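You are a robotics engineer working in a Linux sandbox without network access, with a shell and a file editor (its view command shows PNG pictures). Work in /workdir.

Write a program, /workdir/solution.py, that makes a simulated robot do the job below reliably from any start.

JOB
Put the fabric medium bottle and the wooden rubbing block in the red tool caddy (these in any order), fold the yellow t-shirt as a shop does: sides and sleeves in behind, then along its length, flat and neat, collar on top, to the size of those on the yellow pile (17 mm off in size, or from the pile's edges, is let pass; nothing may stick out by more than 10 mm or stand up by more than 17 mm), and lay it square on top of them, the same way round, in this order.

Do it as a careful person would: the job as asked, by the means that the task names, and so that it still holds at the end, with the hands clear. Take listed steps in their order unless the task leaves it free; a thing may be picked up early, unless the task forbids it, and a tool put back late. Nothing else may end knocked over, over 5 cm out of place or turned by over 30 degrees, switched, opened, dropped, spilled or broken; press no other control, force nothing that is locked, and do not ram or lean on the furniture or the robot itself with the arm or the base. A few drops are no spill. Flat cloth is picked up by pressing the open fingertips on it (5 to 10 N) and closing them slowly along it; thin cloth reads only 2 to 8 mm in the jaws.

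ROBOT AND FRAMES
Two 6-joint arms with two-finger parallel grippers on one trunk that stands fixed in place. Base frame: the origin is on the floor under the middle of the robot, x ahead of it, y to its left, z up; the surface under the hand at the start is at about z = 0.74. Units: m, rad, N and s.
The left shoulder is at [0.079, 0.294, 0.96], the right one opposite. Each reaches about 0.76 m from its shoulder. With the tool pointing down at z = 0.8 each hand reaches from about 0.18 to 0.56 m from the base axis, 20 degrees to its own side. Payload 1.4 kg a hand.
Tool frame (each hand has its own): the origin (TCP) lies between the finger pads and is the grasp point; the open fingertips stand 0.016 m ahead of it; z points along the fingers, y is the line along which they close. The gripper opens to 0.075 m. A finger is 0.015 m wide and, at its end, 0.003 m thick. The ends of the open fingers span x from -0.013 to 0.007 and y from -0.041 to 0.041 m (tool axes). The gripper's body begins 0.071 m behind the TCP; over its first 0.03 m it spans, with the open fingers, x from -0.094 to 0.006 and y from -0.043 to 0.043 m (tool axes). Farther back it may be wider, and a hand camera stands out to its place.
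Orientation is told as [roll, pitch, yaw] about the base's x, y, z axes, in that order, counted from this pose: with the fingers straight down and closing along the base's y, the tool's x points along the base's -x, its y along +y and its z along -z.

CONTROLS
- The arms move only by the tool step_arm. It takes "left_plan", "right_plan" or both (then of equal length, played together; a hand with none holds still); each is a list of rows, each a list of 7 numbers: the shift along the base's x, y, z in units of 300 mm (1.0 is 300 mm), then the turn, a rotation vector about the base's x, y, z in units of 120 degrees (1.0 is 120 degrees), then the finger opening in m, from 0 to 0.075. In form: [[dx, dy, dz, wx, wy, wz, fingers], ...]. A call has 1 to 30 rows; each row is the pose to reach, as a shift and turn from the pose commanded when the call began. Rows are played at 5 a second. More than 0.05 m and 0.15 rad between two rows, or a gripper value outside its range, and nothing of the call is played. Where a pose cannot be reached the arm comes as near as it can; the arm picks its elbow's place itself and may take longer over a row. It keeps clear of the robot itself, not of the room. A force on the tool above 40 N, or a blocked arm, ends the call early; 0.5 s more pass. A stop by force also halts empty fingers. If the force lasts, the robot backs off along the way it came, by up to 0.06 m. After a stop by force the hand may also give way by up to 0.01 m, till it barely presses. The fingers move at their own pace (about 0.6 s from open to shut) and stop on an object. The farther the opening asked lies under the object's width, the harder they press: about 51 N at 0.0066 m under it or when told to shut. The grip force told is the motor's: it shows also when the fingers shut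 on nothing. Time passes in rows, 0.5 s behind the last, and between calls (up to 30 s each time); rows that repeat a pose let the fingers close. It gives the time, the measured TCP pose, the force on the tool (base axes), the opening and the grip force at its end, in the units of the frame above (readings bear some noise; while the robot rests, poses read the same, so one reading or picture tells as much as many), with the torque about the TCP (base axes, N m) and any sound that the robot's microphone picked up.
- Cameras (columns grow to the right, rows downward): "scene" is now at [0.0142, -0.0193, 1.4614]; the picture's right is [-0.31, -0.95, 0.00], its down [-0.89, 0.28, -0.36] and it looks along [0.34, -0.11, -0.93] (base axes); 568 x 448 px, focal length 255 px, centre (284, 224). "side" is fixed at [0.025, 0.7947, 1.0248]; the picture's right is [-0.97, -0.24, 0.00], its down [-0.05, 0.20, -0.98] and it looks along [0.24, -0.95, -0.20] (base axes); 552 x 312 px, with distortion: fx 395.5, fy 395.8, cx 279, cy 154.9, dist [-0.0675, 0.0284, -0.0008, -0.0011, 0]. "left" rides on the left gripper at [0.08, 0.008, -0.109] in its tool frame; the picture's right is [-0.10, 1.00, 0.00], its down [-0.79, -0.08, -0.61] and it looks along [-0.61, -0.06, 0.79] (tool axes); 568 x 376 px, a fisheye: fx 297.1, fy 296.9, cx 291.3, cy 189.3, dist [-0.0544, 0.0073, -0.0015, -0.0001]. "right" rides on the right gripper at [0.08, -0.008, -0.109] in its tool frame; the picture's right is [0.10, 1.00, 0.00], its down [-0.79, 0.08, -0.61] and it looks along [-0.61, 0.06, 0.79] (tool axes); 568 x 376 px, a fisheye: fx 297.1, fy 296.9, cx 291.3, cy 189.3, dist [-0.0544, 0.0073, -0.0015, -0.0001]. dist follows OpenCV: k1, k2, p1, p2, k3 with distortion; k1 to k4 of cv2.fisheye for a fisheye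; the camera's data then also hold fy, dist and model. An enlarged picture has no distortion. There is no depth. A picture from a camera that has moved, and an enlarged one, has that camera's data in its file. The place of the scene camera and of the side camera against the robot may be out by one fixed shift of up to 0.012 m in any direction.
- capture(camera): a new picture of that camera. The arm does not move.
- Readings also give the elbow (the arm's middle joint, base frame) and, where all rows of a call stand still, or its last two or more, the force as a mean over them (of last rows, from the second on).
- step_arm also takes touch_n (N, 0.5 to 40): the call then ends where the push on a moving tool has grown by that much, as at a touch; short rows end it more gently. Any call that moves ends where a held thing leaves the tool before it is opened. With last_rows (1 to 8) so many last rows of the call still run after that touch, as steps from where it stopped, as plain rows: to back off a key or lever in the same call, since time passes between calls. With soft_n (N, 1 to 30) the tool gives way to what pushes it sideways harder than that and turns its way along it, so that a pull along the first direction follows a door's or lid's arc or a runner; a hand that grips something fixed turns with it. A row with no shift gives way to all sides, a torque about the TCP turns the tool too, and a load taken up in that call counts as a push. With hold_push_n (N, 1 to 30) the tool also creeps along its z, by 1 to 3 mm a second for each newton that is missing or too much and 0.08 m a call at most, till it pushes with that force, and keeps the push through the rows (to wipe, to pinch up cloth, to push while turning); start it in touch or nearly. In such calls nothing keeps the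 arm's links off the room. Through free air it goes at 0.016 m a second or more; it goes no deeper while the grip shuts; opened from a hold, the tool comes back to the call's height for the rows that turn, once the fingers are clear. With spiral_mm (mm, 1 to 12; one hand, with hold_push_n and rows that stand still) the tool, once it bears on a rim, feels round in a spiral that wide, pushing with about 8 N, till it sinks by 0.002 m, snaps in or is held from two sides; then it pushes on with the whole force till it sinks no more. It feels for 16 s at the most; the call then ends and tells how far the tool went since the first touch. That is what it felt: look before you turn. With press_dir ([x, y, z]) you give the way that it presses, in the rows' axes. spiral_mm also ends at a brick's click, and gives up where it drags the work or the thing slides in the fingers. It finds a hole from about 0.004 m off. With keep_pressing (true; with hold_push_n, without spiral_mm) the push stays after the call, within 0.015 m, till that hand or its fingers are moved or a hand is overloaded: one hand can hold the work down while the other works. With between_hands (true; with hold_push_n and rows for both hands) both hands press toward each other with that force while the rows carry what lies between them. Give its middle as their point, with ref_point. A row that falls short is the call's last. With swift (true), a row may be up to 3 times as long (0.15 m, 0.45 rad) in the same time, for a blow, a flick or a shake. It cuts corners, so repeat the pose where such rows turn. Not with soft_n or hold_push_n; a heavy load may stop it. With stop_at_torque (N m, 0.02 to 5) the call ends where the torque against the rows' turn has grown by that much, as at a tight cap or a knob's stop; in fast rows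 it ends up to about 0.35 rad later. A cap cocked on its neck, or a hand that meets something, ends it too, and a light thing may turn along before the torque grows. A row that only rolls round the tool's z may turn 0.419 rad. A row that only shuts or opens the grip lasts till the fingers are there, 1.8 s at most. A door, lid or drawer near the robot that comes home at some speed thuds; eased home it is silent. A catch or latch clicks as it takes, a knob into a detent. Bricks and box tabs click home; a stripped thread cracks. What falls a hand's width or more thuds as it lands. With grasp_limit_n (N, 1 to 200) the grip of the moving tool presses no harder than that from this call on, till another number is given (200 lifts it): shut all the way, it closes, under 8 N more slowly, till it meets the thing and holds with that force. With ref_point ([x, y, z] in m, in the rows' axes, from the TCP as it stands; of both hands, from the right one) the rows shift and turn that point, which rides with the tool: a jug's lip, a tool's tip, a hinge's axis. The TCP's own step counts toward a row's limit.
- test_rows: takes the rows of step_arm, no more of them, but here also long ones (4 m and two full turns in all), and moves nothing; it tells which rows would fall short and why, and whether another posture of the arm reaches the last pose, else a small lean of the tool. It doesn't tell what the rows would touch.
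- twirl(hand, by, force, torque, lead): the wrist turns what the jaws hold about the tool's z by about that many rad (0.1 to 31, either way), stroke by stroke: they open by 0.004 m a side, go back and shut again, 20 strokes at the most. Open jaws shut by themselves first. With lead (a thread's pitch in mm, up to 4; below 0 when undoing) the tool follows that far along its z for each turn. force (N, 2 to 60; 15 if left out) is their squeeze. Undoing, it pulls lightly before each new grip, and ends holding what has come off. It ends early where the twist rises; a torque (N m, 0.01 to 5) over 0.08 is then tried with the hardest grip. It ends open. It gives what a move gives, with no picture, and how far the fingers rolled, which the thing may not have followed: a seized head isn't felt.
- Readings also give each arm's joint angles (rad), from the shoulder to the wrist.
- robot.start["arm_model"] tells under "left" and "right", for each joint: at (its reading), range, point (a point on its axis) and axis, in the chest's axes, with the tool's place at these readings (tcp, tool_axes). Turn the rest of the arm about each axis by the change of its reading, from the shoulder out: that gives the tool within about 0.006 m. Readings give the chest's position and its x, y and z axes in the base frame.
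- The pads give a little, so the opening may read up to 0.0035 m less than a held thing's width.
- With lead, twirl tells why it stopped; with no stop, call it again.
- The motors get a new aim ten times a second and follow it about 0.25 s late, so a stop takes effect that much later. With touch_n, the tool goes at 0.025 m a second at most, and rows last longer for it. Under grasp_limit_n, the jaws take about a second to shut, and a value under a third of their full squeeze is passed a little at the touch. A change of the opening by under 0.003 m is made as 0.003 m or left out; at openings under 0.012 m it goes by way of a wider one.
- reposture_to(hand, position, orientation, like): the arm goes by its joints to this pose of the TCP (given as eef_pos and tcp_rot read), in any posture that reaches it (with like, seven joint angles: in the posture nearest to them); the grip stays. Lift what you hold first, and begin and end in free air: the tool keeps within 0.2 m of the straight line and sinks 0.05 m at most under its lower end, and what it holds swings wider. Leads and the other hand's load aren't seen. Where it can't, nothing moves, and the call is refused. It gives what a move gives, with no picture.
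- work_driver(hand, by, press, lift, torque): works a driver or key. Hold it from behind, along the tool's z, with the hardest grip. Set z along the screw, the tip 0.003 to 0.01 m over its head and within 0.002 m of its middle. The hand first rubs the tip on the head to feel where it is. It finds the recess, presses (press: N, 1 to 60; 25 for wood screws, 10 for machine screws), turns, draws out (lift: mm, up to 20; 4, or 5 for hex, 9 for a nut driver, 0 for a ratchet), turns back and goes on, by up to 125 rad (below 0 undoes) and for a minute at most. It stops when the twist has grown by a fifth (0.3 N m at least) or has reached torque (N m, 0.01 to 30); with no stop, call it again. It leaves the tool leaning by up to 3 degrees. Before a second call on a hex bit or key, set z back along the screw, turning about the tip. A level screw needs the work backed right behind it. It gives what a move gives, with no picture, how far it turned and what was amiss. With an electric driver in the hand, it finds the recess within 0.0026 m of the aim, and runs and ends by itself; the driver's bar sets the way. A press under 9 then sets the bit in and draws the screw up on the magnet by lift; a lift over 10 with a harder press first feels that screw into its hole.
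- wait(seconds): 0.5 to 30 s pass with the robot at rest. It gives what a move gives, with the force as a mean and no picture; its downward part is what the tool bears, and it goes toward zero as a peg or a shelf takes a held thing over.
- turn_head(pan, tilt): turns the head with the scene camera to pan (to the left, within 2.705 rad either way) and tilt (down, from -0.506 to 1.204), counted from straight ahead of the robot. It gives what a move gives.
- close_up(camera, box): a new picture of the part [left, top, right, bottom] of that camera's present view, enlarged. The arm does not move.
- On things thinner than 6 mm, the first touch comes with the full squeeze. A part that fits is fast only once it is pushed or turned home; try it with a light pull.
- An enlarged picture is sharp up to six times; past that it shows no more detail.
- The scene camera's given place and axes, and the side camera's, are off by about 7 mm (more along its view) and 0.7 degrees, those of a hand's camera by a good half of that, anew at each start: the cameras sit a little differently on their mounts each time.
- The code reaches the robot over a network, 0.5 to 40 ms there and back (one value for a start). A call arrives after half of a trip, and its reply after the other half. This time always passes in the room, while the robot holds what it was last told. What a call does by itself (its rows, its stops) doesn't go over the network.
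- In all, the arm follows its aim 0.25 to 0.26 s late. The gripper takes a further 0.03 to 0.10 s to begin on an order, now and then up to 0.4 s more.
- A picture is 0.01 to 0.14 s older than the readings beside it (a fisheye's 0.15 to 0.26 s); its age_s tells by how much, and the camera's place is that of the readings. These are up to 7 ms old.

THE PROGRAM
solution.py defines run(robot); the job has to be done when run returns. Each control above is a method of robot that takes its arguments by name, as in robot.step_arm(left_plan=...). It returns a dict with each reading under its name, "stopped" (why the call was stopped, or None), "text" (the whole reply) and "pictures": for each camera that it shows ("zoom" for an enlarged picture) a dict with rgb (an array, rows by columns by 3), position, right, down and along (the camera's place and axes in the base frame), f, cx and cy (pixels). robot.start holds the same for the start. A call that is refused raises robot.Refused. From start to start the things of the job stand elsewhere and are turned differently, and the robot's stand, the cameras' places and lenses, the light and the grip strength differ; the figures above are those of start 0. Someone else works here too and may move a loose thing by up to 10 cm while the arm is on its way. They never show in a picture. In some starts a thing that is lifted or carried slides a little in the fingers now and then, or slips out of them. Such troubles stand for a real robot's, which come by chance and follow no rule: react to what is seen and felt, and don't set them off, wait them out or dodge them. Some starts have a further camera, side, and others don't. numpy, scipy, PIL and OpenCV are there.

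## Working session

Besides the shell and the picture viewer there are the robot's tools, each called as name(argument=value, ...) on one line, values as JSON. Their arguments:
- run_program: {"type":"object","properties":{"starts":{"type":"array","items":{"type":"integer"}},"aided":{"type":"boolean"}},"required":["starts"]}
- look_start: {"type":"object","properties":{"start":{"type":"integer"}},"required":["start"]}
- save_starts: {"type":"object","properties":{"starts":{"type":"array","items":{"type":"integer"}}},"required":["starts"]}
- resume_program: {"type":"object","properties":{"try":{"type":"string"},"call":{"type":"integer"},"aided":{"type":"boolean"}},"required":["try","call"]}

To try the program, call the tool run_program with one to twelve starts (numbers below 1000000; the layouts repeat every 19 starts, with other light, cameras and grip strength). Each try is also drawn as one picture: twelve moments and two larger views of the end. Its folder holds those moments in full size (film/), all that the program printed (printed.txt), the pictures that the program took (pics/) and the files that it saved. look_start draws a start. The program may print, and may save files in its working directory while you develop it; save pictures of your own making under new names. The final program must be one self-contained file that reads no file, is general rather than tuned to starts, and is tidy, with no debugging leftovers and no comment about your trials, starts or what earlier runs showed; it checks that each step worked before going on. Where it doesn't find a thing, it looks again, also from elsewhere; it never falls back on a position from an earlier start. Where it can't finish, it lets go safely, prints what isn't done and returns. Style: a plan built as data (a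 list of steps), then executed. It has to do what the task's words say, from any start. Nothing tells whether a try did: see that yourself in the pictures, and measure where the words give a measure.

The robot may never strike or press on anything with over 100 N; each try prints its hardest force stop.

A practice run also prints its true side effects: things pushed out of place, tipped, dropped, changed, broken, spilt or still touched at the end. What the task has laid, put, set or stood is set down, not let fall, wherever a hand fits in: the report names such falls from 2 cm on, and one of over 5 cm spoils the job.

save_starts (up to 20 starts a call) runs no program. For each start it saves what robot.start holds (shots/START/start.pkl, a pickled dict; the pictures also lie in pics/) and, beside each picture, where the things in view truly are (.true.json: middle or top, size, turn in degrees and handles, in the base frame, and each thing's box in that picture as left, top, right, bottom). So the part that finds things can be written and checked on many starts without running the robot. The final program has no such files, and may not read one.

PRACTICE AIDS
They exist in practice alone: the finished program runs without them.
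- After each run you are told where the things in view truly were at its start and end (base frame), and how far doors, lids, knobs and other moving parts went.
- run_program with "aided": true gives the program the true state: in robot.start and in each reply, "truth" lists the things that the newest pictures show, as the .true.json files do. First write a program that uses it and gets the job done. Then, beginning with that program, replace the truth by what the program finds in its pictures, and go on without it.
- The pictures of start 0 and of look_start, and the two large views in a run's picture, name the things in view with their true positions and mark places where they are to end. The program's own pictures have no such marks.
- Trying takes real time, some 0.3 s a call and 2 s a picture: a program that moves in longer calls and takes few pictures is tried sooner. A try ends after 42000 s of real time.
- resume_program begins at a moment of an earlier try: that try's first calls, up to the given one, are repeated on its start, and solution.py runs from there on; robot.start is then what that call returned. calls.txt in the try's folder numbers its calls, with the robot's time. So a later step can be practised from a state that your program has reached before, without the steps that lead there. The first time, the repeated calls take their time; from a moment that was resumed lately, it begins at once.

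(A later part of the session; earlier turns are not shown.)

```bash
cd /workdir; cat src/d_arms.py src/e_job.py
```

```text
# ---------------------------------------------------------------- arms

SHOULDERS = {"left": np.array([0.06, 0.3, 0.96]), "right": np.array([0.06, -0.3, 0.96])}
OTHER = {"left": "right", "right": "left"}
UPPER_ARM, FOREARM, CRANK = 0.264, np.hypot(0.245, 0.06), np.arctan2(0.06, 0.245)
JOINT_LOWS = np.array([-1.536, 0.035, -1.536, 0.035, -2.059]) + 0.05
JOINT_HIGHS = np.array([2.059, 3.054, 1.536, 3.107, 2.059]) - 0.05
LEAST_SLACK = 0.022
FINGERS_DOWN = np.diag([-1.0, 1.0, -1.0])
TCP_TO_TIP = np.array([-0.003, 0.0, 0.016])
# What sticks out of a hand, in tool axes from the fingertips: the wrist, the camera, the racks and
# the heels of the fingers; and the room that each, and last the wrist's motor, needs from things.
HAND_PARTS = np.array([(-0.041, 0, -0.1823), (0.083, 0, -0.125), (-0.04, 0.08, -0.10), (-0.04, -0.08, -0.10),
                       (-0.091, 0.043, -0.087), (-0.091, -0.043, -0.087)])
PART_ROOM = np.array([0.05, 0.028, 0.02, 0.02, 0.008, 0.008, 0.046])
WRIST_MOTOR = 0.06
# The room that the upper arm, the forearm and the hand's parts need from the other arm.
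ARM_ROOM = np.array([0.085] * 4 + [0.065] + [0.075] * 5 + [0.05] + [0.075, 0.025, 0.02, 0.02, 0.012, 0.012, 0.02])
# Boxes as (least corner, greatest corner).
TABLE = (-1, -2, 0), (2, 2, TABLE_Z + 0.008)
PLATFORM = (-1, -0.46, 0), (0.178, 0.46, 0.842)
ROW_SHIFT, ROW_TURN = 0.043, 0.14
# How far an arm may lie from its readings, as a shift and an angle for each joint, and how much of that is play.
ARM_ERRORS = np.array([0.012, 0.01, 0.008, *np.radians([0.7, 0.4, 0.9, 3.0, 2.0, 1.5])])
ARM_PLAY = np.array([0.0015, 0.0015, 0.001, *np.radians([0.1, 0.1, 0.1, 0.5, 0.45, 0.4])])
DOWNWARD = {"press_dir": [0, 0, -1]}


def lean_changes(most_yaw, most_roll):
    """Changes of (yaw, pitch, roll), the least disturbing first."""
    changes = np.stack(np.meshgrid(np.arange(-most_yaw, most_yaw + 1, 6), np.arange(-60, 61, 2),
                                   np.arange(-most_roll, most_roll + 1, 3)), -1).reshape(-1, 3)
    return changes[np.argsort(np.square(changes * [1.5, 1, 1]).sum(1), kind="stable")]


ANY_CHANGES, PINCH_CHANGES = lean_changes(12, 63), lean_changes(48, 0)


def attitude(lean):
    """Tool axes for (yaw, pitch, roll). Pitch swings the fingertips ahead, roll swings them to the left."""
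    yaw, pitch, roll = np.moveaxis(np.asarray(lean, float), -1, 0)
    return Rotation.from_euler("ZXY", np.stack([yaw, roll, -pitch], -1), degrees=True).as_matrix() @ FINGERS_DOWN


@dataclass(frozen=True)
class Pose:
    """Where the fingertips are, how the hand leans and how far it is open."""
    tip: np.ndarray
    lean: np.ndarray
    opening: float

    @property
    def tcp(self):
        return self.tip - attitude(self.lean) @ TCP_TO_TIP

    def shifted(self, shift):
        return replace(self, tip=self.tip + shift)

    def opened(self, opening):
        return replace(self, opening=opening)

    def towards(self, other, part):
        return Pose(self.tip + part * (other.tip - self.tip),
                    np.add(self.lean, part * np.subtract(other.lean, self.lean)), other.opening)

    def row_to(self, other):
        turn = Rotation.from_matrix(attitude(other.lean) @ attitude(self.lean).T).as_rotvec()
        return [*(other.tcp - self.tcp) / 0.3, *turn / np.radians(120), other.opening]


PARKED = {"left": Pose(np.array([0.38, 0.42, 1.12]), (15, 60, 0), 0.045),
          "right": Pose(np.array([0.42, -0.42, 1.28]), (-15, 80, 0), 0.045)}


def arm_shape(hand, tip, axes):
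    """For each set of tool axes: points along the arm, and how much more it could stretch (0 past a joint's end)."""
    parts = tip + HAND_PARTS @ axes.transpose(0, 2, 1)
    wrist = parts[:, 0] - SHOULDERS[hand]
    azimuth = np.arctan2(wrist[:, 1], wrist[:, 0])
    turned = Rotation.from_euler("z", -azimuth[:, None]).as_matrix() @ axes @ FINGERS_DOWN
    pitch = np.arctan2(turned[:, 0, 2], turned[:, 2, 2])
    # Places in the arm's plane are complex numbers: up + outward * 1j.
    far = wrist[:, 2] + 1j * (np.hypot(wrist[:, 0], wrist[:, 1]) - 0.02) + 0.074 * np.exp(1j * pitch)
    bend = np.arccos(np.clip((abs(far) ** 2 - UPPER_ARM ** 2 - FOREARM ** 2) / (2 * UPPER_ARM * FOREARM), -1, 1))
    shoulder = np.angle(far) - np.angle(UPPER_ARM + FOREARM * np.exp(1j * bend))
    joints = np.stack([shoulder, bend + CRANK, pitch + np.pi - shoulder - bend - CRANK,
                       np.arccos(np.clip(turned[:, 1, 2], -1, 1)), np.arctan2(turned[:, 1, 0], turned[:, 1, 1])], 1)
    chain = np.hstack([np.outer(np.exp(1j * shoulder), np.linspace(0.05, UPPER_ARM, 5)),
                       far[:, None] - np.outer(np.exp(1j * (shoulder + bend + CRANK)), np.linspace(0.245, 0, 6)),
                       (far - (0.074 - 1j * WRIST_MOTOR) * np.exp(1j * pitch))[:, None]])
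    outward, azimuth = chain.imag + 0.02, azimuth[:, None]
    links = SHOULDERS[hand] + np.stack([outward * np.cos(azimuth), outward * np.sin(azimuth), chain.real], -1)
    within = ((joints > JOINT_LOWS) & (joints < JOINT_HIGHS)).all(1)
    return np.concatenate([links[:, :-1], parts, links[:, -1:]], 1), (UPPER_ARM + FOREARM - abs(far)) * within


def leverage(hand, pose):
    """How the fingertips shift and turn with a shift of the whole arm and with an error in each of its six joints."""
    axes, shoulder = attitude([pose.lean]), SHOULDERS[hand]
    elbow, forearm, wrist = arm_shape(hand, pose.tip, axes)[0][0, [4, 10, 11]]
    across = normed(np.cross(UP, wrist - shoulder))
    joints = np.array([UP, across, across, across, normed(np.cross(across, wrist - forearm)), axes[0, :, 2]])
    levers = pose.tip - np.array([shoulder, shoulder, elbow, forearm, wrist, wrist])
    return np.hstack([np.eye(6, 3), np.hstack([np.cross(joints, levers), joints]).T])


def spaced(at, ends, pace):
    """Evenly spaced rows ({hand: pose}) from one row to another."""
    need = 0.0
    for hand, end in ends.items():
        yaw, pitch, roll = np.radians(np.abs(np.subtract(end.lean, at[hand].lean)))
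        need = max(need, np.linalg.norm(end.tip - at[hand].tip) / pace, np.hypot(yaw + pitch, roll) / ROW_TURN)
    count = max(1, int(np.ceil(need - 1e-6)))
    return [{hand: at[hand].towards(end, k / count) for hand, end in ends.items()} for k in range(1, count + 1)]


class Arms:
    """Moves the hands. Places are as the scene camera sees them; `errors` are what the arms' readings miss of that."""

    def __init__(self, robot):
        self.robot = robot
        self.reading = robot.start
        self.obstacles = {"table": TABLE, "platform": PLATFORM}
        self.errors = {hand: np.zeros(9) for hand in HANDS}
        self.doubts = {hand: np.diag(ARM_ERRORS) ** 2 for hand in HANDS}
        self.aim = {hand: self.measured(hand) for hand in HANDS}

    def width(self, hand):
        return self.reading[hand + "_width"]

    def offset(self, hand, pose):
        """How far the fingertips truly lie from where they are read, in some pose."""
        return leverage(hand, pose)[:3] @ self.errors[hand]

    def as_read(self, hand, pose):
        return pose.shifted(-self.offset(hand, pose))

    def read(self, hand):
        turn = Rotation.from_euler("xyz", self.reading[hand + "_tcp_rot"])
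        yaw, roll, pitch = turn.as_euler("ZXY", degrees=True)
        tip = self.reading[hand + "_eef_pos"] + turn.apply(FINGERS_DOWN @ TCP_TO_TIP)
        return Pose(tip, np.array([yaw, -pitch, roll]), min(self.width(hand), 0.075))

    def measured(self, hand):
        pose = self.read(hand)
        return pose.shifted(self.offset(hand, pose))

    def levelled(self, hand, pose):
        """The pose, rolled against the hand's present error, so that both fingertips are truly as high."""
        twist = np.degrees(leverage(hand, pose)[3:5] @ self.errors[hand])
        error = self.measured(hand).lean[2] - self.aim[hand].lean[2] + twist @ unit(pose.lean[0])
        return replace(pose, lean=pose.lean - np.clip([0, 0, error], -7, 7))

    def set_errors(self, hand, errors):
        self.aim[hand] = self.aim[hand].shifted(leverage(hand, self.aim[hand])[:3] @ (errors - self.errors[hand]))
        self.errors[hand] = errors

    def correct(self, hand, shift):
        """Notes that the whole arm lies so much farther on than was thought."""
        self.set_errors(hand, self.errors[hand] + np.pad(shift, (0, 6)))

    def calibrate(self, hand, view, outline):
        """Weighs what a hand's camera shows of an outline against what is known of the arm (a Kalman step).

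        Returns the view from where the camera truly is, or None if the outline is not seen.
        """
        pose = self.read(hand)
        levers, doubt = leverage(hand, pose), self.doubts[hand] + np.diag(ARM_PLAY) ** 2
        expected, spread = levers @ self.errors[hand], levers @ doubt @ levers.T
        view, tip = view.moved(expected, pose.tip), pose.tip + expected[:3]
        fit = register(view, outline, tip, spread, noise=5.0)
        if fit.matched < 160 or np.linalg.norm(fit.motion[:3]) > 0.04:
            return None
        gain = doubt @ levers.T
        self.set_errors(hand, self.errors[hand] + gain @ np.linalg.solve(spread, fit.motion))
        self.doubts[hand] = doubt - gain @ np.linalg.solve(np.eye(6) + fit.knowledge @ spread, fit.knowledge) @ gain.T
        return view.moved(fit.motion, tip)

    def allows(self, hand, tip, leans, other=None, margin=0.005, slack=LEAST_SLACK):
        """For each lean, whether the hand can be at tip with it, clear of things and of the other hand's pose."""
        leans = np.atleast_2d(leans)
        offset = self.offset(hand, Pose(tip, leans[0], 0.0))
        points, spare = arm_shape(hand, tip - offset, attitude(leans))
        free = spare > slack
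        parts = points[:, -len(PART_ROOM):]
        for low, high in [PLATFORM, *(np.subtract(box, offset) for box in self.obstacles.values())]:
            free &= (np.linalg.norm(parts - np.clip(parts, low, high), axis=2) > PART_ROOM).all(1)
        if other is not None:
            others = arm_shape(OTHER[hand], self.as_read(OTHER[hand], other).tip, attitude([other.lean]))[0][0]
            gaps = np.linalg.norm(points[free][:, :, None] - others, axis=3) - ARM_ROOM - ARM_ROOM[:, None]
            free[free] = (gaps > margin).all((1, 2))
        return free

    def posture(self, hand, pose, changes=ANY_CHANGES, **limits):
        """The pose, leaning as little otherwise as the arm needs; None if no lean will do."""
        for some in np.split(changes, [1, 100, 500, 1500, 3000, 6000]):
            if len(some):
                free = self.allows(hand, pose.tip, pose.lean + some, **limits)
                if free.any():
                    return replace(pose, lean=pose.lean + some[free.argmax()])
        return None

    def move(self, ways, pace=ROW_SHIFT):
        """Takes each hand through its list of poses, leaning as it has to. Returns whether they got through."""
        for margin in (0.005, 0.02, 0.035):
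            rows = self._route(ways, pace, margin)
            samples = [rows[k] for k in np.linspace(0, len(rows) - 1, min(len(rows), 30)).round().astype(int)]
            if "fall short" not in self.robot.test_rows(**self._plans(samples))["text"]:
                return self.play(rows)
        raise Trouble("an arm finds no clear way")

    def _route(self, ways, pace, margin):
        """The rows along the ways. Where both hands move, the left one makes room for the right one."""
        rows, at = [], self.aim
        for leg in zip(*ways.values()):
            ends = dict(zip(ways, leg))
            for row in spaced(at, ends, pace):
                for hand in sorted(row, reverse=True):
                    other = None if hand == "right" and "left" in row else {**self.aim, **row}[OTHER[hand]]
                    row[hand] = (self.posture(hand, row[hand], other=other, margin=margin)
                                 or self.posture(hand, row[hand], other=other, margin=-0.01, slack=0.008) or row[hand])
                rows.append(row)
            at = ends
        return rows

    def _plans(self, rows):
        starts = {hand: self.as_read(hand, self.aim[hand]) for hand in rows[0]}
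        return {hand + "_plan": [start.row_to(self.as_read(hand, row[hand])) for row in rows] for hand, start in starts.items()}

    def play(self, rows, pace=ROW_SHIFT, **options):
        """Plays rows ({hand: pose}) as they are. Returns whether they ran to their end."""
        rows = [row for at, ends in zip([self.aim] + rows, rows) for row in spaced(at, ends, pace)]
        for part in np.array_split(np.array(rows), -(-len(rows) // 30)):
            self.reading = self.robot.step_arm(**self._plans(part), **options)
            ended = self.reading["stopped"] is None and "out of reach" not in self.reading["text"]
            for hand, pose in part[-1].items():
                self.aim[hand] = pose if ended else self.measured(hand).opened(pose.opening)
                if "hold_push_n" in options:
                    sink = self.measured(hand).tip[2] - 0.006 - self.aim[hand].tip[2]
                    self.aim[hand] = self.aim[hand].shifted(sink * UP)
            if not ended:
                return False
        return True

    def settle(self, goals, keep=np.eye(3)):
        """Takes up most of the lag of the soft joints. `keep` projects out directions that must not be forced."""
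        misses = {hand: keep @ (goal.tip - self.measured(hand).tip) for hand, goal in goals.items()}
        row = {hand: self.aim[hand].shifted(np.clip(0.7 * miss, -0.012, 0.012))
               for hand, miss in misses.items() if np.linalg.norm(miss) > 0.0035}
        if row:
            self.play([row])

    def grip(self, hands, opening, **options):
        return self.play([{hand: self.aim[hand].opened(opening) for hand in hands}], **options)

    def touch_down(self, hands, force):
        """Lets the hands creep down until they press with the force. Returns whether all of them do."""
        for _ in range(6):
            heights = {hand: self.measured(hand).tip[2] for hand in hands}
            self.play([{hand: self.aim[hand] for hand in hands}] * 3, hold_push_n=force, **DOWNWARD)
            hands = [hand for hand, z in heights.items()
                     if z - self.measured(hand).tip[2] > 0.0015 or self.reading[hand + "_wrist_force"][2] < force]
            if not hands:
                break
        return not hands

    def park(self, hands=HANDS, rise=0.05):
        """Takes the hands out of the scene camera's way, where the commanded poses are set anew."""
        self.move({hand: [self.aim[hand].shifted(rise * UP), PARKED[hand]] for hand in hands})
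        for hand in hands:
            turn = Rotation.from_matrix(attitude(self.aim[hand].lean) @ FINGERS_DOWN)
            self.reading = self.robot.reposture_to(
                hand=hand, position=self.as_read(hand, self.aim[hand]).tcp.tolist(),
                orientation=turn.as_euler("xyz").tolist(), like=list(self.reading[hand + "_joint angles"]))

# ---------------------------------------------------------------- the job

class Job:
    """The robot, and what is known of the table."""

    def __init__(self, robot):
        self.robot = robot
        self.arms = Arms(robot)
        self.overview = None
        self.scene_error = np.zeros(6)
        self.camera_shifts = {hand: [] for hand in HANDS}
        self.table_edge = None
        self.shirt = None
        self.marks = None
        self.packet_length = None
        self.packet_edges = None
        self.pile = None
        self.pile_top = None
        self.pile_home = None
        self.caddy = None
        self.things = {}

    def scene_view(self, picture):
        view = View(picture)
        return view.moved(self.scene_error, view.position)

    def look_round(self):
        self.overview = self.scene_view(self.robot.capture(camera="scene")["pictures"]["scene"])
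        return self.overview

    def look(self, box):
        """An enlarged scene picture of a box on the table."""
        corners = [(x, y, z) for x in box[:2] for y in box[2:] for z in (TABLE_Z, TABLE_Z + 0.1)]
        pixels = np.clip(self.overview.project(corners), 0, self.overview.light.shape[::-1]).astype(int)
        reply = self.robot.close_up(camera="scene", box=[*pixels.min(0).tolist(), *pixels.max(0).tolist()])
        return self.scene_view(reply["pictures"]["zoom"])

    def sight(self, hand, outline):
        """Learns where a hand truly is from how its camera sees a known outline. Returns its view if it does."""
        view, pose = View(self.robot.capture(camera=hand)["pictures"][hand]), self.arms.read(hand)
        axes, shifts = attitude(pose.lean), self.camera_shifts[hand]
        if pose.opening > 0.04 and self.arms.aim[hand].opening > 0.04 and pose.tip[2] > CLOTH_Z + 0.04:
            fingertips = pose.tip + [(0.01, side * (pose.opening / 2 + 0.0015), 0) for side in (1, -1)] @ axes.T
            shift = camera_shift(view, fingertips)
            shifts += [] if shift is None else [shift @ axes]
        view.position = view.position + axes @ np.median(shifts or [np.zeros(3)], 0)
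        return self.arms.calibrate(hand, view, outline)

    def approach(self, goals):
        """Brings the hands in from above and from the left, which takes up the play in the joints alike each time."""
        self.arms.move({hand: [goal.shifted(raised(0.028 * unit(heading(goal.tip - SHOULDERS[hand]) + 90), 0.02)), goal]
                        for hand, goal in goals.items()})

    def home_in(self, goals, outline):
        """Brings the hands to their goals, looks, and returns how far each trails its command."""
        self.approach(goals)
        for hand in goals:
            self.sight(hand, outline)
        return {hand: self.arms.measured(hand).tip - self.arms.aim[hand].tip for hand in goals}

    def avoid(self, name, points, top):
        box = box_round(points, 0.0)
        self.arms.obstacles[name] = ((box[0], box[2], 0.0), (box[1], box[3], top))

    def set_pile(self, frame, top):
        self.pile, self.pile_top = frame, top
        self.avoid("pile", frame.at(CORNERS * [FOLDED_LENGTH, FOLDED_WIDTH]), top)


def shirt_box(frame):
    return box_round(frame.place(SHIRT_OUTLINE), 0.03)


def see_print(job, near, z):
    """Looks for the print on top of the pile, first near a point, then all over the table. Also returns the view."""
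    for _ in range(3):
        box = box_round(near, 0.19)
        view = job.look(box)
        for oval in find_prints(view, box, z):
            if not is_shirts_print(job, oval) and np.linalg.norm(oval.origin - near) < 0.12:
                return oval, view
        ovals = find_prints(job.look(TABLE_AREA), TABLE_AREA, z)
        near = next((oval.at(-PRINT_ON_PILE) for oval in ovals if not is_shirts_print(job, oval)), near)
    raise Trouble("the pile is not in view")


def is_shirts_print(job, oval):
    return job.shirt and np.linalg.norm(job.shirt.local(oval.origin) - [PRINT_ON_SHIRT, PRINT_FROM_COLLAR], axis=1).min() < 0.08


def see_pile(job, near):
    """The frame of the top shirt of the pile: the origin in its middle, u toward the collar."""
    oval, view = see_print(job, near, PILE_Z)
    guess = oval.shifted(-PRINT_ON_PILE)
    return (fit_outline(view, guess, PILE_OUTLINE) or [guess])[0]


def survey(job):
    """Finds the shirt, the pile and the table's edge, and brings the cameras and the hands to agree."""
    arms = job.arms
    arms.park(rise=0.0)
    for pan, tilt in ((-0.15, 1.0), (-0.3, 1.1), (0.0, 0.9)):
        job.robot.turn_head(pan=pan, tilt=tilt)
        guess = guess_shirt(job.look_round())
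        view = guess and job.look(shirt_box(guess))
        fit = guess and fit_outline(view, guess, SHIRT_OUTLINE, tilt=0.02)
        if fit:
            break
    else:
        raise Trouble("no flat t-shirt in view")
    shirt, job.scene_error = fit
    outline = chart(view.moved(job.scene_error, view.position), shirt_box(shirt), CLOTH_Z)
    arms.move({"left": [Pose(raised(shirt.at((0.1, 0.15)), 0.88), (-30, 0, 0), 0.045)],
               "right": [Pose(raised(shirt.at((0.28, -0.13)), 0.88), (0, 20, 0), 0.045)]})
    for hand in HANDS:
        job.sight(hand, outline)
    common = np.mean([arms.offset(hand, arms.aim[hand]) for hand in HANDS], 0) @ LEVEL
    job.scene_error[:3] -= common
    job.shirt = Frame(shirt.origin - common[:2], shirt.angle)
    for hand in HANDS:
        arms.correct(hand, -common)
    arms.park(rise=0.0)

    view = job.look_round()
    green = view.patches(view.colour("table"), TABLE_AREA, [TABLE_Z], 0.01, cell=0.002)[0]
    job.table_edge = np.percentile(green[:, 0], 0.2)
    arms.obstacles["wall"] = ((-1, -2, 0), (2, green[:, 1].min() + 0.008, 2))
    others = [patch.mean(0) for patch in cloth_patches(view, TABLE_AREA, [PILE_Z], 0.02, cell=0.003)
              if np.linalg.norm(patch.mean(0) - job.shirt.at(SHIRT_MIDDLE)) > 0.2]
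    job.pile_home = see_pile(job, (others or [job.shirt.origin])[0])
    job.set_pile(job.pile_home, PILE_Z)


# ---------------------------------------------------------------- the caddy

@dataclass(frozen=True)
class Thing:
    """Something to be put away. `place` and `set_yaws` are in the caddy's frame."""
    name: str
    find: object
    size: tuple
    height: float
    grip_height: float
    opening: float
    place: tuple
    set_yaws: tuple


BOTTLE = Thing("bottle", find_bottle, (0.04, 0.04), 0.1, 0.046, 0.075, (-0.05, 0.008), (-10, -30, 10))
BLOCK = Thing("block", find_block, (0.07, 0.042), 0.034, 0.026, 0.064, (0.032, -0.003), (12, 24, 36))
CARRY_HEIGHT = 0.08
CADDY_VIEWPOINT = (-0.05, -0.15)


def in_caddy(job, frame):
    return (abs(job.caddy.local(frame.origin)) < CADDY_SIZE / 2 - 0.015).all()


def look_for(job, thing):
    """Looks for a thing and the caddy, first where they are kept, then all over the table."""
    middle = job.shirt.at(SHIRT_MIDDLE)
    for box in ((job.table_edge - 0.01, middle[0] + 0.17, middle[1] + 0.08, middle[1] + 0.52),
                (job.table_edge - 0.01, middle[0] + 0.35, middle[1] - 0.3, middle[1] + 0.6)):
        view = job.look(box)
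        job.caddy = find_caddy(view, box) or job.caddy
        job.things = {other: other.find(view, box) for other in (BOTTLE, BLOCK)}
        if job.things[thing] and job.caddy:
            job.avoid("caddy", job.caddy.at(CORNERS * CADDY_SIZE), TABLE_Z + CADDY_HEIGHT)
            return job.things[thing]
    return None


def finger_room(job, thing, grip):
    """The least gap between the open fingers, set round `grip`, and whatever stands beside a thing."""
    fingers = grip.at([(0, side * (thing.opening / 2 + 0.003)) for side in (1, -1)])
    others = [(frame, other.size) for other, frame in job.things.items() if frame and other is not thing]
    return min(np.linalg.norm(np.maximum(abs(frame.local(fingers)) - np.divide(size, 2), 0), axis=1).min()
               for frame, size in others + [(job.caddy, CADDY_SIZE)])


def roomiest(job, thing, grip):
    """The grip, shifted sideways so that a finger beside a neighbour goes down the middle of the gap."""
    play = (thing.opening - thing.size[1]) / 2
    return grip.shifted((0, max(np.linspace(-0.005, 0.005, 11), key=lambda aside: min(
        finger_room(job, thing, grip.shifted((0, aside))), play - abs(aside)))))


def hold_pose(thing, point, floor, lean):
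    return Pose(raised(point, TABLE_Z + floor + thing.grip_height) + attitude(lean) @ TCP_TO_TIP, lean, thing.opening)


def grips(job, thing, frame):
    """The left hand's poses for taking a thing and for setting it in the caddy, with one pitch for both."""
    azimuth = heading(frame.origin - SHOULDERS["left"][:2])
    if thing is BOTTLE:
        yaws = sorted(0.7 * azimuth + np.array(sorted(range(-80, 81, 10), key=abs)),
                      key=lambda yaw: -min(finger_room(job, thing, Frame(frame.origin, yaw)), 0.025))
    else:
        yaws = [(frame.angle - azimuth + 70) % 180 + azimuth - 70]
    for yaw, pitch, set_yaw in itertools.product(yaws, sorted(range(-36, 40, 2), key=abs), thing.set_yaws):
        poses = (hold_pose(thing, roomiest(job, thing, Frame(frame.origin, yaw)).origin, 0.0, (yaw, pitch, 0)),
                 hold_pose(thing, job.caddy.at(thing.place), 0.004, (job.caddy.angle + set_yaw, pitch, 0)))
        if all(job.arms.allows("left", pose.tip, pose.lean)[0] for pose in poses):
            return poses
    raise Trouble(f"the {thing.name} is out of reach")


def left_hand_view(job):
    return job.sight("left", job.shirt.place(SHIRT_OUTLINE))


def hover_over(job, thing, frame):
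    """Brings the left hand over a thing, following it if it has been moved. Returns where it is."""
    for _ in range(3):
        take, _ = grips(job, thing, frame)
        job.arms.move({"left": [replace(take, tip=raised(take.tip, max(TABLE_Z + thing.height + 0.03, 0.825)))]})
        view = left_hand_view(job)
        seen = thing.find(view, box_round(frame.origin, 0.15)) if view else frame
        if seen is None or np.linalg.norm(seen.origin - frame.origin) < 0.025:
            return seen
        frame = seen
    return None


def holds(job, thing):
    return abs(job.arms.width("left") - thing.size[1]) < 0.011


def pick_up(job, thing, take):
    """Lowers the open fingers round a thing, a little to one side if a finger lands on something, and lifts it."""
    arms = job.arms
    arms.move({"left": [replace(take, tip=raised(take.tip, arms.aim["left"].tip[2]))]}, 0.03)
    for aside in (0.0, -0.004, 0.004, -0.008):
        above = take.shifted(raised(aside * unit(take.lean[0] + 90), thing.height - thing.grip_height + 0.034))
        arms.move({"left": [above]}, 0.03)
        for _ in range(2):
            arms.settle({"left": above}, keep=LEVEL)
        sink = arms.measured("left").tip[2] - take.tip[2]
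        arms.play([{"left": arms.aim["left"].shifted(-sink * UP)}], pace=0.01, touch_n=12)
        if arms.measured("left").tip[2] < take.tip[2] + 0.009:
            arms.grip(["left"], 0.0, grasp_limit_n=35)
            return holds(job, thing) and arms.move({"left": [take.shifted(CARRY_HEIGHT * UP).opened(0.0)]}, 0.03)
        arms.play([{"left": arms.aim["left"].shifted(0.02 * UP)}])
    return False


def set_in_caddy(job, thing, put):
    """Looks at the caddy from beside it, then lowers what the left hand holds onto its floor."""
    arms = job.arms
    above = put.shifted(CARRY_HEIGHT * UP).opened(0.0)
    if not arms.move({"left": [replace(above, tip=raised(job.caddy.at(CADDY_VIEWPOINT), above.tip[2]))]}, 0.03):
        return
    view = left_hand_view(job)
    caddy = view and find_caddy(view, box_round(job.caddy.origin, 0.25)) or job.caddy
    above = above.shifted(raised(caddy.at(thing.place) - job.caddy.at(thing.place), 0.0))
    if not arms.move({"left": [above.shifted(raised(-0.1 * caddy.axes[1], 0.0)), above]}, 0.03):
        return
    for _ in range(2):
        arms.settle({"left": above})
        arms.play([{"left": arms.aim["left"].shifted(-(CARRY_HEIGHT + 0.012) * UP)}], pace=0.008, touch_n=6)
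        if arms.measured("left").tip[2] < put.tip[2] + 0.024 or not holds(job, thing):
            return
        inward = caddy.at(np.multiply(thing.place, (0.6, 0))) - caddy.at(thing.place)
        arms.play([{"left": above}, {"left": (above := above.shifted(raised(inward, 0.0)))}], pace=0.03)


def set_down_and_clear(job, hand, thing):
    """Lowers whatever the hand still holds until it is borne, opens the fingers and parks the hand."""
    arms = job.arms
    lowest = TABLE_Z + thing.grip_height - 0.024
    if holds(job, thing) and arms.measured(hand).tip[2] > lowest + 0.036:
        arms.play([{hand: replace(arms.aim[hand], tip=raised(arms.aim[hand].tip, lowest))}], pace=0.008, touch_n=6)
    arms.grip([hand], max(0.056, arms.aim[hand].opening), grasp_limit_n=200)
    arms.park([hand], rise=max(0.88 - arms.aim[hand].tip[2], 0.0))


def put_in_caddy(job, thing):
    for _ in range(6):
        frame = look_for(job, thing)
        if frame is None:
            continue
        if in_caddy(job, frame):
            job.avoid(thing.name, frame.at(CORNERS * 0.024), TABLE_Z + thing.height + 0.004)
            return
        frame = hover_over(job, thing, frame)
        if frame:
            take, put = grips(job, thing, frame)
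            if pick_up(job, thing, take):
                set_in_caddy(job, thing, put)
        set_down_and_clear(job, "left", thing)
    raise Trouble(f"the {thing.name} is not in the caddy")
```

```bash
cd /workdir; cat src/f_fold.py src/g_run.py
```

```text
# ---------------------------------------------------------------- cloth

PINCH_OPENING, PINCH_PUSH = 0.045, 5
FOUR_PLIES, BOTH_PLIES, ONE_PLY = 0.003, 0.0023, 0.0013
RIDGE, HOVER = 0.018, 0.062
# The way of the opening fingers as (outward, up, opening).
RELEASE = [(0.008, 0.0, 0.024), (0.016, 0.03, 0.024)]


def touching_height(pose):
    """How high the fingertips' middle is when their lowest corner is on the cloth."""
    return CLOTH_Z + np.abs(np.sin(np.radians(pose.lean[1:]))) @ [0.01, pose.opening / 2]


def pinch_pose(job, hand, point, yaw, pitch, **limits):
    pose = Pose(raised(point, CLOTH_Z + 0.005), np.array([yaw, pitch, 0]), PINCH_OPENING)
    return job.arms.posture(hand, pose, PINCH_CHANGES, **limits)


def press_on(job, poses, lags):
    """Sets the open fingertips on the cloth, level, and learns the arms' error in height from the touch."""
    arms = job.arms
    job.approach({hand: pose.shifted(0.04 * UP - lags[hand]) for hand, pose in poses.items()})
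    arms.play([{hand: arms.levelled(hand, pose).shifted(0.01 * UP - lags[hand]) for hand, pose in poses.items()}], pace=0.02)
    if arms.touch_down(poses, PINCH_PUSH):
        for hand, pose in poses.items():
            arms.correct(hand, np.clip(touching_height(pose) - arms.measured(hand).tip[2], -0.02, 0.02) * UP)


def pinch(job, places, outline, least=BOTH_PLIES, along=np.zeros(3)):
    """Presses the open fingertips on the cloth and closes them along it.

    places gives each hand's (point, yaw, pitch); outline is cloth for the hands' cameras to go by.
    In the direction `along` both hands have to miss their points alike.
    """
    arms, misses = job.arms, {}
    poses = {hand: pinch_pose(job, hand, *place) or pinch_pose(job, hand, *place, slack=0.012)
             for hand, place in places.items()}
    if None in poses.values():
        raise Trouble("the shirt is out of reach")
    lags = job.home_in({hand: pose.shifted(HOVER * UP) for hand, pose in poses.items()}, outline)
    for attempt in range(4):
        for _ in range(4):
            press_on(job, poses, lags)
            for hand, pose in poses.items():
                if along.any():
                    job.sight(hand, outline)
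                misses[hand] = LEVEL @ (arms.measured(hand).tip - pose.tip)
            print("misses", misses)
            if all(np.linalg.norm(misses[hand]) < 0.007 for hand in poses) and np.ptp(np.dot(list(misses.values()), along)) < 0.0015:
                break
            others = [misses[hand] @ along * along for hand in misses if hand not in poses]
            lags = {hand: lags[hand] + misses[hand] - sum(others) for hand in poses}
            arms.play([{hand: arms.aim[hand].shifted(0.03 * UP) for hand in poses}])
        else:
            press_on(job, poses, lags)
        arms.grip(poses, 0.0, hold_push_n=PINCH_PUSH, **DOWNWARD)
        poses = {hand: pose.opened(pose.opening + 0.005) for hand, pose in poses.items()
                 if not (least if attempt < 2 else ONE_PLY) <= arms.width(hand) < 0.016}
        if not poses:
            return
        arms.play([{hand: arms.aim[hand].shifted(rise * UP).opened(pose.opening) for hand, pose in poses.items()}
                   for rise in (0.01, 0.04)])
    raise Trouble("the fingers get no hold on the shirt")


def carry_cloth(job, ways, pace):
    if not job.arms.move(ways, pace):
        raise Trouble("an arm was stopped while it carried the shirt")
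    if min(map(job.arms.width, ways)) < 0.001:
        raise Trouble("the shirt slipped out of the fingers")


def let_go(job, hands, outward, way=RELEASE):
    """Opens the fingers so that they wipe the pinched ridge outward, and takes the hands away."""
    arms, outward = job.arms, raised(outward, 0.0)
    arms.move({hand: [arms.aim[hand].shifted(out * outward + up * UP).opened(opening) for out, up, opening in way]
               for hand in hands}, pace=0.016)
    arms.park(hands, rise=0.06)


# ---------------------------------------------------------------- the sides

HEM_POINT, SHOULDER_POINT = np.array([0.028, 0.092]), np.array([0.392, 0.092])
NEAREST_HEM, STRIP_ANGLE, STRIP_Y = 0.245, -5.0, -0.04
TAUT = 0.012
# The way of the held line as (distance to the right of where it ends, height): hanging free, down to
# the right so that the right side lies face down, and back over it so that the left side goes under.
ZIGZAG = [(-0.06, 0.355)] * 4 + [(0.025, 0.316), (0.147, 0.234), (0.217, 0.166),
                                 (0.184, 0.166), (0.095, 0.052), (0.06, 0.026), (RIDGE, 0.012)]
TRAILING = {"left": -30, "right": 0}


def locate_shirt(job, guess, outline):
    for _ in range(2):
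        view = job.look(shirt_box(guess))
        fit = fit_outline(view, guess, outline)
        if fit:
            return fit[0], chart(view, shirt_box(fit[0]), CLOTH_Z)
        guess = guess_shirt(job.look_round()) or guess
    raise Trouble("the shirt does not lie flat where it can be seen")


def draw_in(job, shirt):
    """Draws the flat shirt by its held hem till the right hand reaches the other end of the fold line."""
    arms = job.arms
    draw = normed(HEM_POINT - SHIRT_MIDDLE)
    for pull in np.arange(0, 0.16, 0.005):
        job.shirt = shirt.shifted(pull * draw)
        right = pinch_pose(job, "right", job.shirt.at(SHOULDER_POINT), shirt.angle, 25, slack=0.035)
        if job.shirt.origin[0] < 0.212 or (right and right.lean[1] < 34):
            break
    hem = arms.measured("left").tip + raised(job.shirt.origin - shirt.origin, 0.008)
    left = Pose(hem, np.array([*arms.aim["left"].lean[:2], -10]), 0.0)
    right = pinch_pose(job, "right", job.shirt.at(SHOULDER_POINT), shirt.angle, 25)
    carry_cloth(job, {"left": [arms.posture("left", left, other=right, margin=0.025) or left]}, 0.02)


def take_hem(job):
    """Pinches the left fold line at the hem. A pinch that had to be made askew is made anew once the shirt is nearer."""
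    for again in (True, False):
        shirt, outline = locate_shirt(job, job.shirt, SHIRT_OUTLINE)
        pinch(job, {"left": (shirt.at(HEM_POINT), shirt.angle, 0)}, outline)
        askew = abs(job.arms.aim["left"].lean[0] - shirt.angle) > 15
        draw_in(job, shirt)
        if not (askew and again):
            return
        let_go(job, ["left"], shirt.axes[1])


def take_shoulder(job):
    job.shirt, outline = locate_shirt(job, job.shirt, SHIRT_OUTLINE[SHIRT_OUTLINE[:, 0] > 0.24])
    pinch(job, {"right": (job.shirt.at(SHOULDER_POINT), job.shirt.angle, 25)}, outline)


def fold_sides(job):
    """Lifts the shirt by the held line and lays it down in a zigzag, which puts both sides in behind."""
    arms = job.arms
    crease = Frame(np.array([max(job.table_edge + 0.005, NEAREST_HEM), STRIP_Y]), STRIP_ANGLE)
    held = {hand: arms.measured(hand) for hand in HANDS}
    line = held["right"].tip - held["left"].tip
    ways = {}
    for hand, u in (("left", -TAUT / 2), ("right", np.linalg.norm(line) + TAUT / 2)):
        lean = np.array([arms.aim[hand].lean[0] + crease.angle - heading(line), arms.aim[hand].lean[1], 0])
        ways[hand] = [replace(arms.aim[hand], tip=held[hand].tip + 0.04 * UP)]
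        ways[hand] += [Pose(raised(crease.at((HEM_POINT[0] + u, -aside)), CLOTH_Z + height), lean, 0.0)
                       for aside, height in ZIGZAG]
        ways[hand][-3:] = [replace(pose, lean=lean + (0, 0, TRAILING[hand])) for pose in ways[hand][-3:]]
    carry_cloth(job, {hand: way[:5] for hand, way in ways.items()}, pace=0.025)
    carry_cloth(job, {hand: way[5:8] for hand, way in ways.items()}, pace=0.025)
    job.hook("reversal")
    carry_cloth(job, {hand: way[8:] for hand, way in ways.items()}, pace=0.025)
    across = raised(crease.axes[1], 0.0)
    arms.settle({hand: way[-1] for hand, way in ways.items()}, keep=np.outer(across, across))
    let_go(job, HANDS, crease.axes[1])
    job.shirt = crease.shifted((SHIRT_LENGTH, -FOLDED_WIDTH / 2))
    job.hook("strip")


# ---------------------------------------------------------------- the partly folded shirt

# From here on the shirt's frame has its origin on the middle line, level with the collar's tips.
STRIP_THICKNESS, PACKET_THICKNESS = 0.011, 0.024


def see_folded(job, length, z):
    """A view of the partly folded shirt, and the points that it covers at height z."""
    middle = job.shirt.shifted((-length / 2, 0))
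    for box in (box_round(middle.at(CORNERS * [length, FOLDED_WIDTH]), 0.06), TABLE_AREA):
        view = job.look(box)
        patches = cloth_patches(view, box, [z], length / 10)
        if patches:
            return view, min(patches, key=lambda patch: np.linalg.norm(patch.mean(0) - middle.origin))
    raise Trouble("the shirt is not in view")


def folded_edges(view, points, thickness):
    """The edges in space of the partly folded shirt: its rim half way up, its print on top."""
    inside, outline = cKDTree(points[::7]), []
    for part, inner in ((0.4, False), (1.0, True)):
        edges = chart(view, box_round(points, 0.02), CLOTH_Z + part * thickness)
        cover = inside.query_ball_point(edges[:, :2], 0.01, return_length=True)
        outline.append(edges[(cover > 0) & ((cover > 36) == inner)])
    return np.vstack(outline)


def find_collar(view, guess, z):
    """The point between the collar's tips, which lie at height z near the origin of a frame."""
    patches = cloth_patches(view, box_round(guess.origin, 0.13), [z], 0.002)
    if not patches:
        raise Trouble("the collar is not in view")
    points = np.vstack(patches)
    for _ in range(2):
        u, v = guess.local(points).T
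        tips = [points[np.where((abs(side * v - 0.055) < 0.028) & (u < 0.07), u, -1).argmax()] for side in (1, -1)]
        guess = Frame(np.mean(tips, 0), guess.angle)
    return guess.origin


def find_marks(job, view, points, floor, thickness):
    """The middles of the collar and of the print of the partly folded shirt."""
    oval = next(find_prints(view, box_round(points, 0.0), floor + thickness), None)
    if oval is None:
        raise Trouble("the shirt does not lie face up")
    guess = Frame(oval.origin, job.shirt.angle).shifted(-PRINT_FROM_COLLAR)
    return np.array([find_collar(view, guess, floor + 0.003), oval.origin])


def frame_through(marks, points):
    """The frame in which two points lie at two marks, the first of them exactly."""
    return Frame(points[0], heading(points[0] - points[1]) - heading(marks[0] - marks[1])).shifted(-marks[0])


def side_line(frame, points, side):
    """A frame along the left (1) or right (-1) edge of the shirt with its sides folded in."""
    u, v = frame.local(points).T
    stations = np.arange(0.05 - SHIRT_LENGTH, -0.055, 0.01)
    edge = [side * np.max(side * v[abs(u - station) < 0.002], initial=-1.0) for station in stations]
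    slope, offset = np.polyfit(stations, edge, 1)
    return Frame(frame.at((0, offset)), frame.angle + np.degrees(np.arctan(slope)))


def measure_strip(job):
    """Sets the frame of the shirt with its sides folded in, and the places of its marks. Returns its width and edges."""
    view, points = see_folded(job, SHIRT_LENGTH, CLOTH_Z + 0.4 * STRIP_THICKNESS)
    marks = find_marks(job, view, points, CLOTH_Z, STRIP_THICKNESS)
    job.shirt = Frame(marks[0], job.shirt.angle)
    for _ in range(2):
        left, right = (side_line(job.shirt, points, side) for side in (1, -1))
        job.shirt = Frame((left.origin + right.origin) / 2, (left.angle + right.angle) / 2)
    job.marks = job.shirt.local(marks)
    middle = (-SHIRT_LENGTH / 2, 0)
    return np.linalg.norm(left.at(middle) - right.at(middle)), folded_edges(view, points, STRIP_THICKNESS)


def measure_packet(job):
    """Sets the frame, the length and the edges of the folded shirt."""
    view, points = see_folded(job, FOLDED_LENGTH, CLOTH_Z + 0.4 * PACKET_THICKNESS)
    job.shirt = frame_through(job.marks, find_marks(job, view, points, CLOTH_Z, PACKET_THICKNESS))
    u, v = job.shirt.local(points).T
    job.packet_length = -np.mean([u[abs(v - side * PINCH_ASIDE) < 0.008].min(initial=0.0) for side in (1, -1)])
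    job.packet_edges = folded_edges(view, points, PACKET_THICKNESS)


# ---------------------------------------------------------------- the length

# How far the last fold lies from the collar's tips, and each pinch from the middle line.
FOLD_FROM_COLLAR, PINCH_ASIDE = 0.222, 0.055
# How the hands are held across the shirt, as (yaw, pitch): leaning apart, with their bodies side by side.
CROSS_LEANS = {"left": (-98, 38), "right": (78, 36)}
# The way of the held fold as (distance toward the collar, height): up and on till the hem stands on
# its edge, then back, which tips the hem over. Both ends stay on the table, and so the sides stay in.
TUCKING = [(0.005, 0.035), (0.06, 0.115), (0.135, 0.162), (0.06, 0.152), (-0.1, 0.15), (-0.14, 0.1), (-0.165, 0.04), (-0.19, 0.016)]


def pinch_across(job, u, outline, least):
    """Pinches the folded shirt near both its sides. Returns where in its frame each hand holds it."""
    pinch(job, {hand: (job.shirt.at((u, side * PINCH_ASIDE)), *CROSS_LEANS[hand]) for hand, side in SIDES.items()},
          outline, least=least, along=raised(job.shirt.axes[0], 0.0))
    return {hand: job.shirt.local(job.arms.measured(hand).tip) for hand in HANDS}


def held_pose(hand, point, z, tilt=0):
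    """A pose of a hand that holds the shirt across; a tilt swings its fingertips toward the collar."""
    return Pose(raised(point, z), np.array([*CROSS_LEANS[hand], SIDES[hand] * tilt]), 0.0)


def fold_length(job):
    """Lifts the middle of the shirt and lays the collar half over the hem half."""
    width, outline = measure_strip(job)
    print("width", width, job.shirt, job.marks)
    held = pinch_across(job, -FOLD_FROM_COLLAR, outline, FOUR_PLIES)
    print("held", held)
    ways = {hand: [held_pose(hand, job.shirt.at((u - FOLD_FROM_COLLAR, held[hand][1] + 0.002 * side)), CLOTH_Z + height)
                   for u, height in TUCKING] for hand, side in SIDES.items()}
    carry_cloth(job, ways, 0.03)
    let_go(job, HANDS, -job.shirt.axes[0])
    job.shirt = job.shirt.shifted((TUCKING[-1][0] - RIDGE, 0))
    job.hook("folded")


# ---------------------------------------------------------------- sliding

PILE_SPOTS, PILE_PRESS = [(0, 0), (-0.03, 0.015), (-0.05, 0.03)], 9
PACKET_SPOTS, PACKET_PRESS = [(-0.12, 0), (-0.135, 0), (-0.15, 0)], 5
WORKING_ANGLE, WORKING_GAP = -3.0, 0.025


def press_poses(job, frames, spots, z):
    """The right hand's poses on one spot of a thing as it goes through some frames, with the fingertips side by side."""
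    for spot, yaw, pitch in itertools.product(spots, (0, -10, 10, -20, 20), sorted(range(-20, 42, 4), key=abs)):
        poses = [Pose(raised(frame.at(spot), z), np.array([frame.angle + yaw, pitch, 0]), 0.075) for frame in frames]
        if all(job.arms.allows("right", pose.tip, pose.lean)[0] for pose in poses):
            return poses
    raise Trouble("a shirt is out of reach")


def slide(job, poses, force):
    """Presses the fingertips on what lies at the first pose and slides it through the others."""
    arms, start = job.arms, poses[0]
    arms.move({"right": [start.shifted(0.08 * UP), start.shifted(0.035 * UP)]})
    arms.play([{"right": arms.levelled("right", start).shifted(0.012 * UP)}])
    if arms.touch_down(["right"], force):
        offset, twist = arms.measured("right").tip - start.tip, arms.aim["right"].lean - start.lean
        for end in poses[1:]:
            for _ in range(2 if end is poses[-1] else 1):
                miss = LEVEL @ (end.tip + offset - arms.measured("right").tip)
                if np.linalg.norm(miss) > 0.004:
                    arms.play([{"right": Pose(arms.aim["right"].tip + miss, end.lean + twist, end.opening)}], pace=0.02,
                              hold_push_n=force, **DOWNWARD)
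    eased = replace(arms.aim["right"], tip=raised(arms.measured("right").tip, arms.aim["right"].tip[2]))
    arms.play([{"right": eased}, {"right": eased.shifted(0.05 * UP)}], pace=0.015)
    arms.park(["right"], rise=0.04)


def working_place(job):
    """Where the pile is put for the shirt to be laid on it: within reach of both hands, a hand's room from the caddy."""
    y = min(-0.06, job.arms.obstacles["caddy"][0][1] - FOLDED_WIDTH / 2 - 0.085)
    return Frame(np.array([max(0.35, job.table_edge + 0.06), y]), WORKING_ANGLE)


def push_shirt_out(job):
    """Slides the folded shirt outward, to make room for the pile between it and the robot."""
    measure_packet(job)
    for _ in range(3):
        goal = working_place(job).shifted((FOLDED_LENGTH / 2 + WORKING_GAP + job.packet_length, 0))
        slide(job, press_poses(job, [job.shirt, goal], PACKET_SPOTS, CLOTH_Z + 0.012), PACKET_PRESS)
        job.shirt = goal
        measure_packet(job)
        job.hook("pushed")
        if np.linalg.norm(job.shirt.origin - goal.origin) < 0.02 and abs(job.shirt.angle - goal.angle) < 6:
            return
    raise Trouble("the shirt does not slide")


def fetch_pile(job):
    """Slides the pile in line with the shirt, behind its fold."""
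    job.pile_home = see_pile(job, job.pile.origin)
    job.set_pile(job.pile_home, PILE_Z)
    goal = job.shirt.shifted((-job.packet_length - WORKING_GAP - FOLDED_LENGTH / 2, 0))
    for _ in range(4):
        beside = [goal.shifted((0, -0.22))] if goal.local(job.pile.origin)[1] < -0.25 else []
        slide(job, press_poses(job, [job.pile, *beside, goal], PILE_SPOTS, PILE_Z + 0.003), PILE_PRESS)
        job.set_pile(see_pile(job, goal.origin), PILE_Z)
        if np.linalg.norm(job.pile.origin - goal.origin) < 0.014 and abs(job.pile.angle - goal.angle) < 6:
            return
    raise Trouble("the pile does not come within reach of both hands")


# ---------------------------------------------------------------- onto the pile

FOLD_PINCH, DRAG_TILT = 0.026, 15
# The way of the held fold over the pile as (distance short of where it is thought to end, height).
DRAWING = [(0.14, 0.04), (0.04, 0.034), (0.005, 0.018)]
# The way of the opening fingers that lays the pinched fold over, as (outward, up, opening).
SMOOTHING = [(0.012, 0.0, 0.03), (0.02, 0.01, 0.03), (0.034, 0.004, 0.03), (0.042, -0.004, 0.03), (0.042, 0.03, 0.03)]


def pile_view(job):
    return job.look(box_round(job.pile.origin, 0.19))


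def near_end(job):
    """The edges of the pile's near end, which stay in view while the shirt is drawn on, in the pile's frame."""
    edges = chart(pile_view(job), box_round(job.pile.origin, 0.16), PILE_Z - 0.007)
    outline = np.column_stack([job.pile.local(edges), edges[:, 2], edges[:, 3:] @ job.pile.axes.T])
    return outline[(outline[:, 0] < -0.075) & (abs(outline[:, 1]) < 0.11)]


def lay_on_pile(job):
    """Takes the folded shirt by its fold and draws it up onto the pile, which pulls both its halves straight."""
    arms, length, pile_end = job.arms, job.packet_length, near_end(job)
    held = pinch_across(job, FOLD_PINCH - length, np.vstack([job.packet_edges, job.pile.place(PILE_OUTLINE)]), BOTH_PLIES)
    print("held", held)
    ways = {}
    for hand, side in SIDES.items():
        u, v = held[hand] + (0, 0.002 * side)
        ways[hand] = [held_pose(hand, job.shirt.at((u - back, v)), CLOTH_Z + height, tilt)
                      for back, height, tilt in ((0.002, 0.035, 0), (0.025, 0.075, DRAG_TILT))]
        ways[hand] += [held_pose(hand, job.pile.at((length / 2 + u + RIDGE + short, v)), PILE_Z + height, DRAG_TILT)
                       for short, height in DRAWING]
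    carry_cloth(job, ways, 0.02)
    grip = np.mean(list(held.values()), 0)
    job.shirt = job.pile.shifted((length / 2 + 0.025, 0))
    for first in (True, False, False):
        view = pile_view(job)
        fit = fit_outline(view, job.pile, pile_end, least=60) if first else None
        job.set_pile(fit[0] if fit else job.pile, PILE_Z)
        hands = np.mean([arms.measured(hand).tip[:2] for hand in HANDS], 0)
        job.shirt = frame_through([job.marks[0], grip], [find_collar(view, job.shirt.shifted(job.marks[0]), PILE_Z + 0.004), hands])
        goal = job.pile.shifted((length / 2, 0))
        print("LAY", job.pile, goal.local(job.shirt.origin), job.shirt.angle - goal.angle, job.shirt.local(hands))
        job.hook("laid")
        if np.abs(goal.local(job.shirt.at([(0, 0), (-length, 0)])) - [(0, 0), (-length, 0)]).max() < 0.004:
            break
        carry_cloth(job, {hand: [replace(arms.aim[hand], tip=raised(goal.at(job.shirt.local(arms.aim[hand].tip)), PILE_Z + 0.016))]
                          for hand in HANDS}, 0.012)
        job.shirt = goal
    let_go(job, HANDS, -job.pile.axes[0], SMOOTHING)
    job.set_pile(job.pile, PILE_Z + PACKET_THICKNESS)
    job.hook("done")


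# ---------------------------------------------------------------- the pile's way back

# How the hand is held against the pile's left foot, as (yaw, pitch), so that only the fingertips touch.
PUSH_LEANS = [(90, -12), (90, -20), (-90, 44)]
PUSH_GAP, PUSH_DOWN = 0.02, 4


def stroke(job, goal, lean):
    """The right hand's poses, as far as it reaches, for pushing the pile to goal, and where the pile then is."""
    pile, poses = job.pile, []
    way = pile.local(goal.origin)
    contact = (-0.055 * np.clip(way[0] / max(abs(way[1]), 0.01), -0.5, 0.5), FOLDED_WIDTH / 2)
    frames = [pile.shifted((0, PUSH_GAP))] + [Frame(pile.at(part * way), pile.angle + part * (goal.angle - pile.angle))
                                              for part in np.linspace(0, 1, 2 + int(abs(way[1]) / 0.02))]
    for frame in frames:
        job.set_pile(frame if poses else pile, job.pile_top)
        pose = Pose(raised(frame.at(contact), TABLE_Z + 0.01), np.array([frame.angle + lean[0], lean[1], 0]), 0.075)
        if not job.arms.allows("right", pose.tip, pose.lean, slack=0.016)[0]:
            break
        poses.append(pose)
    job.set_pile(pile, job.pile_top)
    return poses, frames[len(poses) - 1]


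def push_pile(job, goal):
    """Slides the pile toward goal with the fingertips on the table against its foot."""
    arms = job.arms
    poses, end = max((stroke(job, goal, lean) for lean in PUSH_LEANS), key=lambda found: len(found[0]))
    if len(poses) < 3:
        raise Trouble("the hand does not get beside the pile")
    arms.move({"right": [poses[0].shifted(0.11 * UP)]})
    arms.settle({"right": poses[0]}, keep=LEVEL)
    arms.play([{"right": replace(arms.aim["right"], tip=raised(arms.aim["right"].tip, TABLE_Z + 0.02))}], pace=0.02)
    if arms.touch_down(["right"], PUSH_DOWN) and arms.measured("right").tip[2] < TABLE_Z + 0.03:
        level = arms.aim["right"].tip[2] - poses[0].tip[2]
        arms.play([{"right": pose.shifted(level * UP)} for pose in poses[1:]], hold_push_n=PUSH_DOWN, **DOWNWARD)
        job.set_pile(end, job.pile_top)
        arms.play([{"right": arms.aim["right"].shifted(raised(0.025 * end.axes[1], 0.012))}])
    arms.park(["right"], rise=0.1)


def return_pile(job):
    """Slides the pile back to its place, following it by the print of the shirt that now lies on top."""
    home, job.shirt = job.pile_home, None
    marker, _ = see_print(job, job.pile.origin, job.pile_top)
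    slip, twist = marker.local(job.pile.origin), job.pile.angle - marker.angle
    for _ in range(5):
        push_pile(job, home)
        marker, _ = see_print(job, job.pile.origin, job.pile_top)
        job.set_pile(Frame(marker.at(slip), marker.angle + twist), job.pile_top)
        print("PILE", job.pile, home)
        job.hook("home")
        if np.linalg.norm(job.pile.origin - home.origin) < 0.028 and abs(job.pile.angle - home.angle) < 15:
            return
    raise Trouble("the pile is not back in its place")

# ---------------------------------------------------------------- the plan

PLAN = [
    ("look over the table", survey),
    ("put the bottle in the caddy", put_in_caddy, BOTTLE),
    ("put the block in the caddy", put_in_caddy, BLOCK),
    ("take the shirt by the hem", take_hem),
    ("take the shirt by the shoulder", take_shoulder),
    ("fold the sides and sleeves in behind", fold_sides),
    ("fold the shirt along its length", fold_length),
    ("slide the shirt outward", push_shirt_out),
    ("draw the pile within reach of both hands", fetch_pile),
    ("lay the shirt on the pile", lay_on_pile),
    ("slide the pile back to its place", return_pile),
]


def run(robot):
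    job = Job(robot)
    for number, (name, action, *arguments) in enumerate(PLAN):
        try:
            action(job, *arguments)
        except (Trouble, robot.Refused) as trouble:
            print(f"Stopped: {trouble}. Not done: " + "; ".join(step[0] for step in PLAN[number:]) + ".")
            return
    print("Done.")
```

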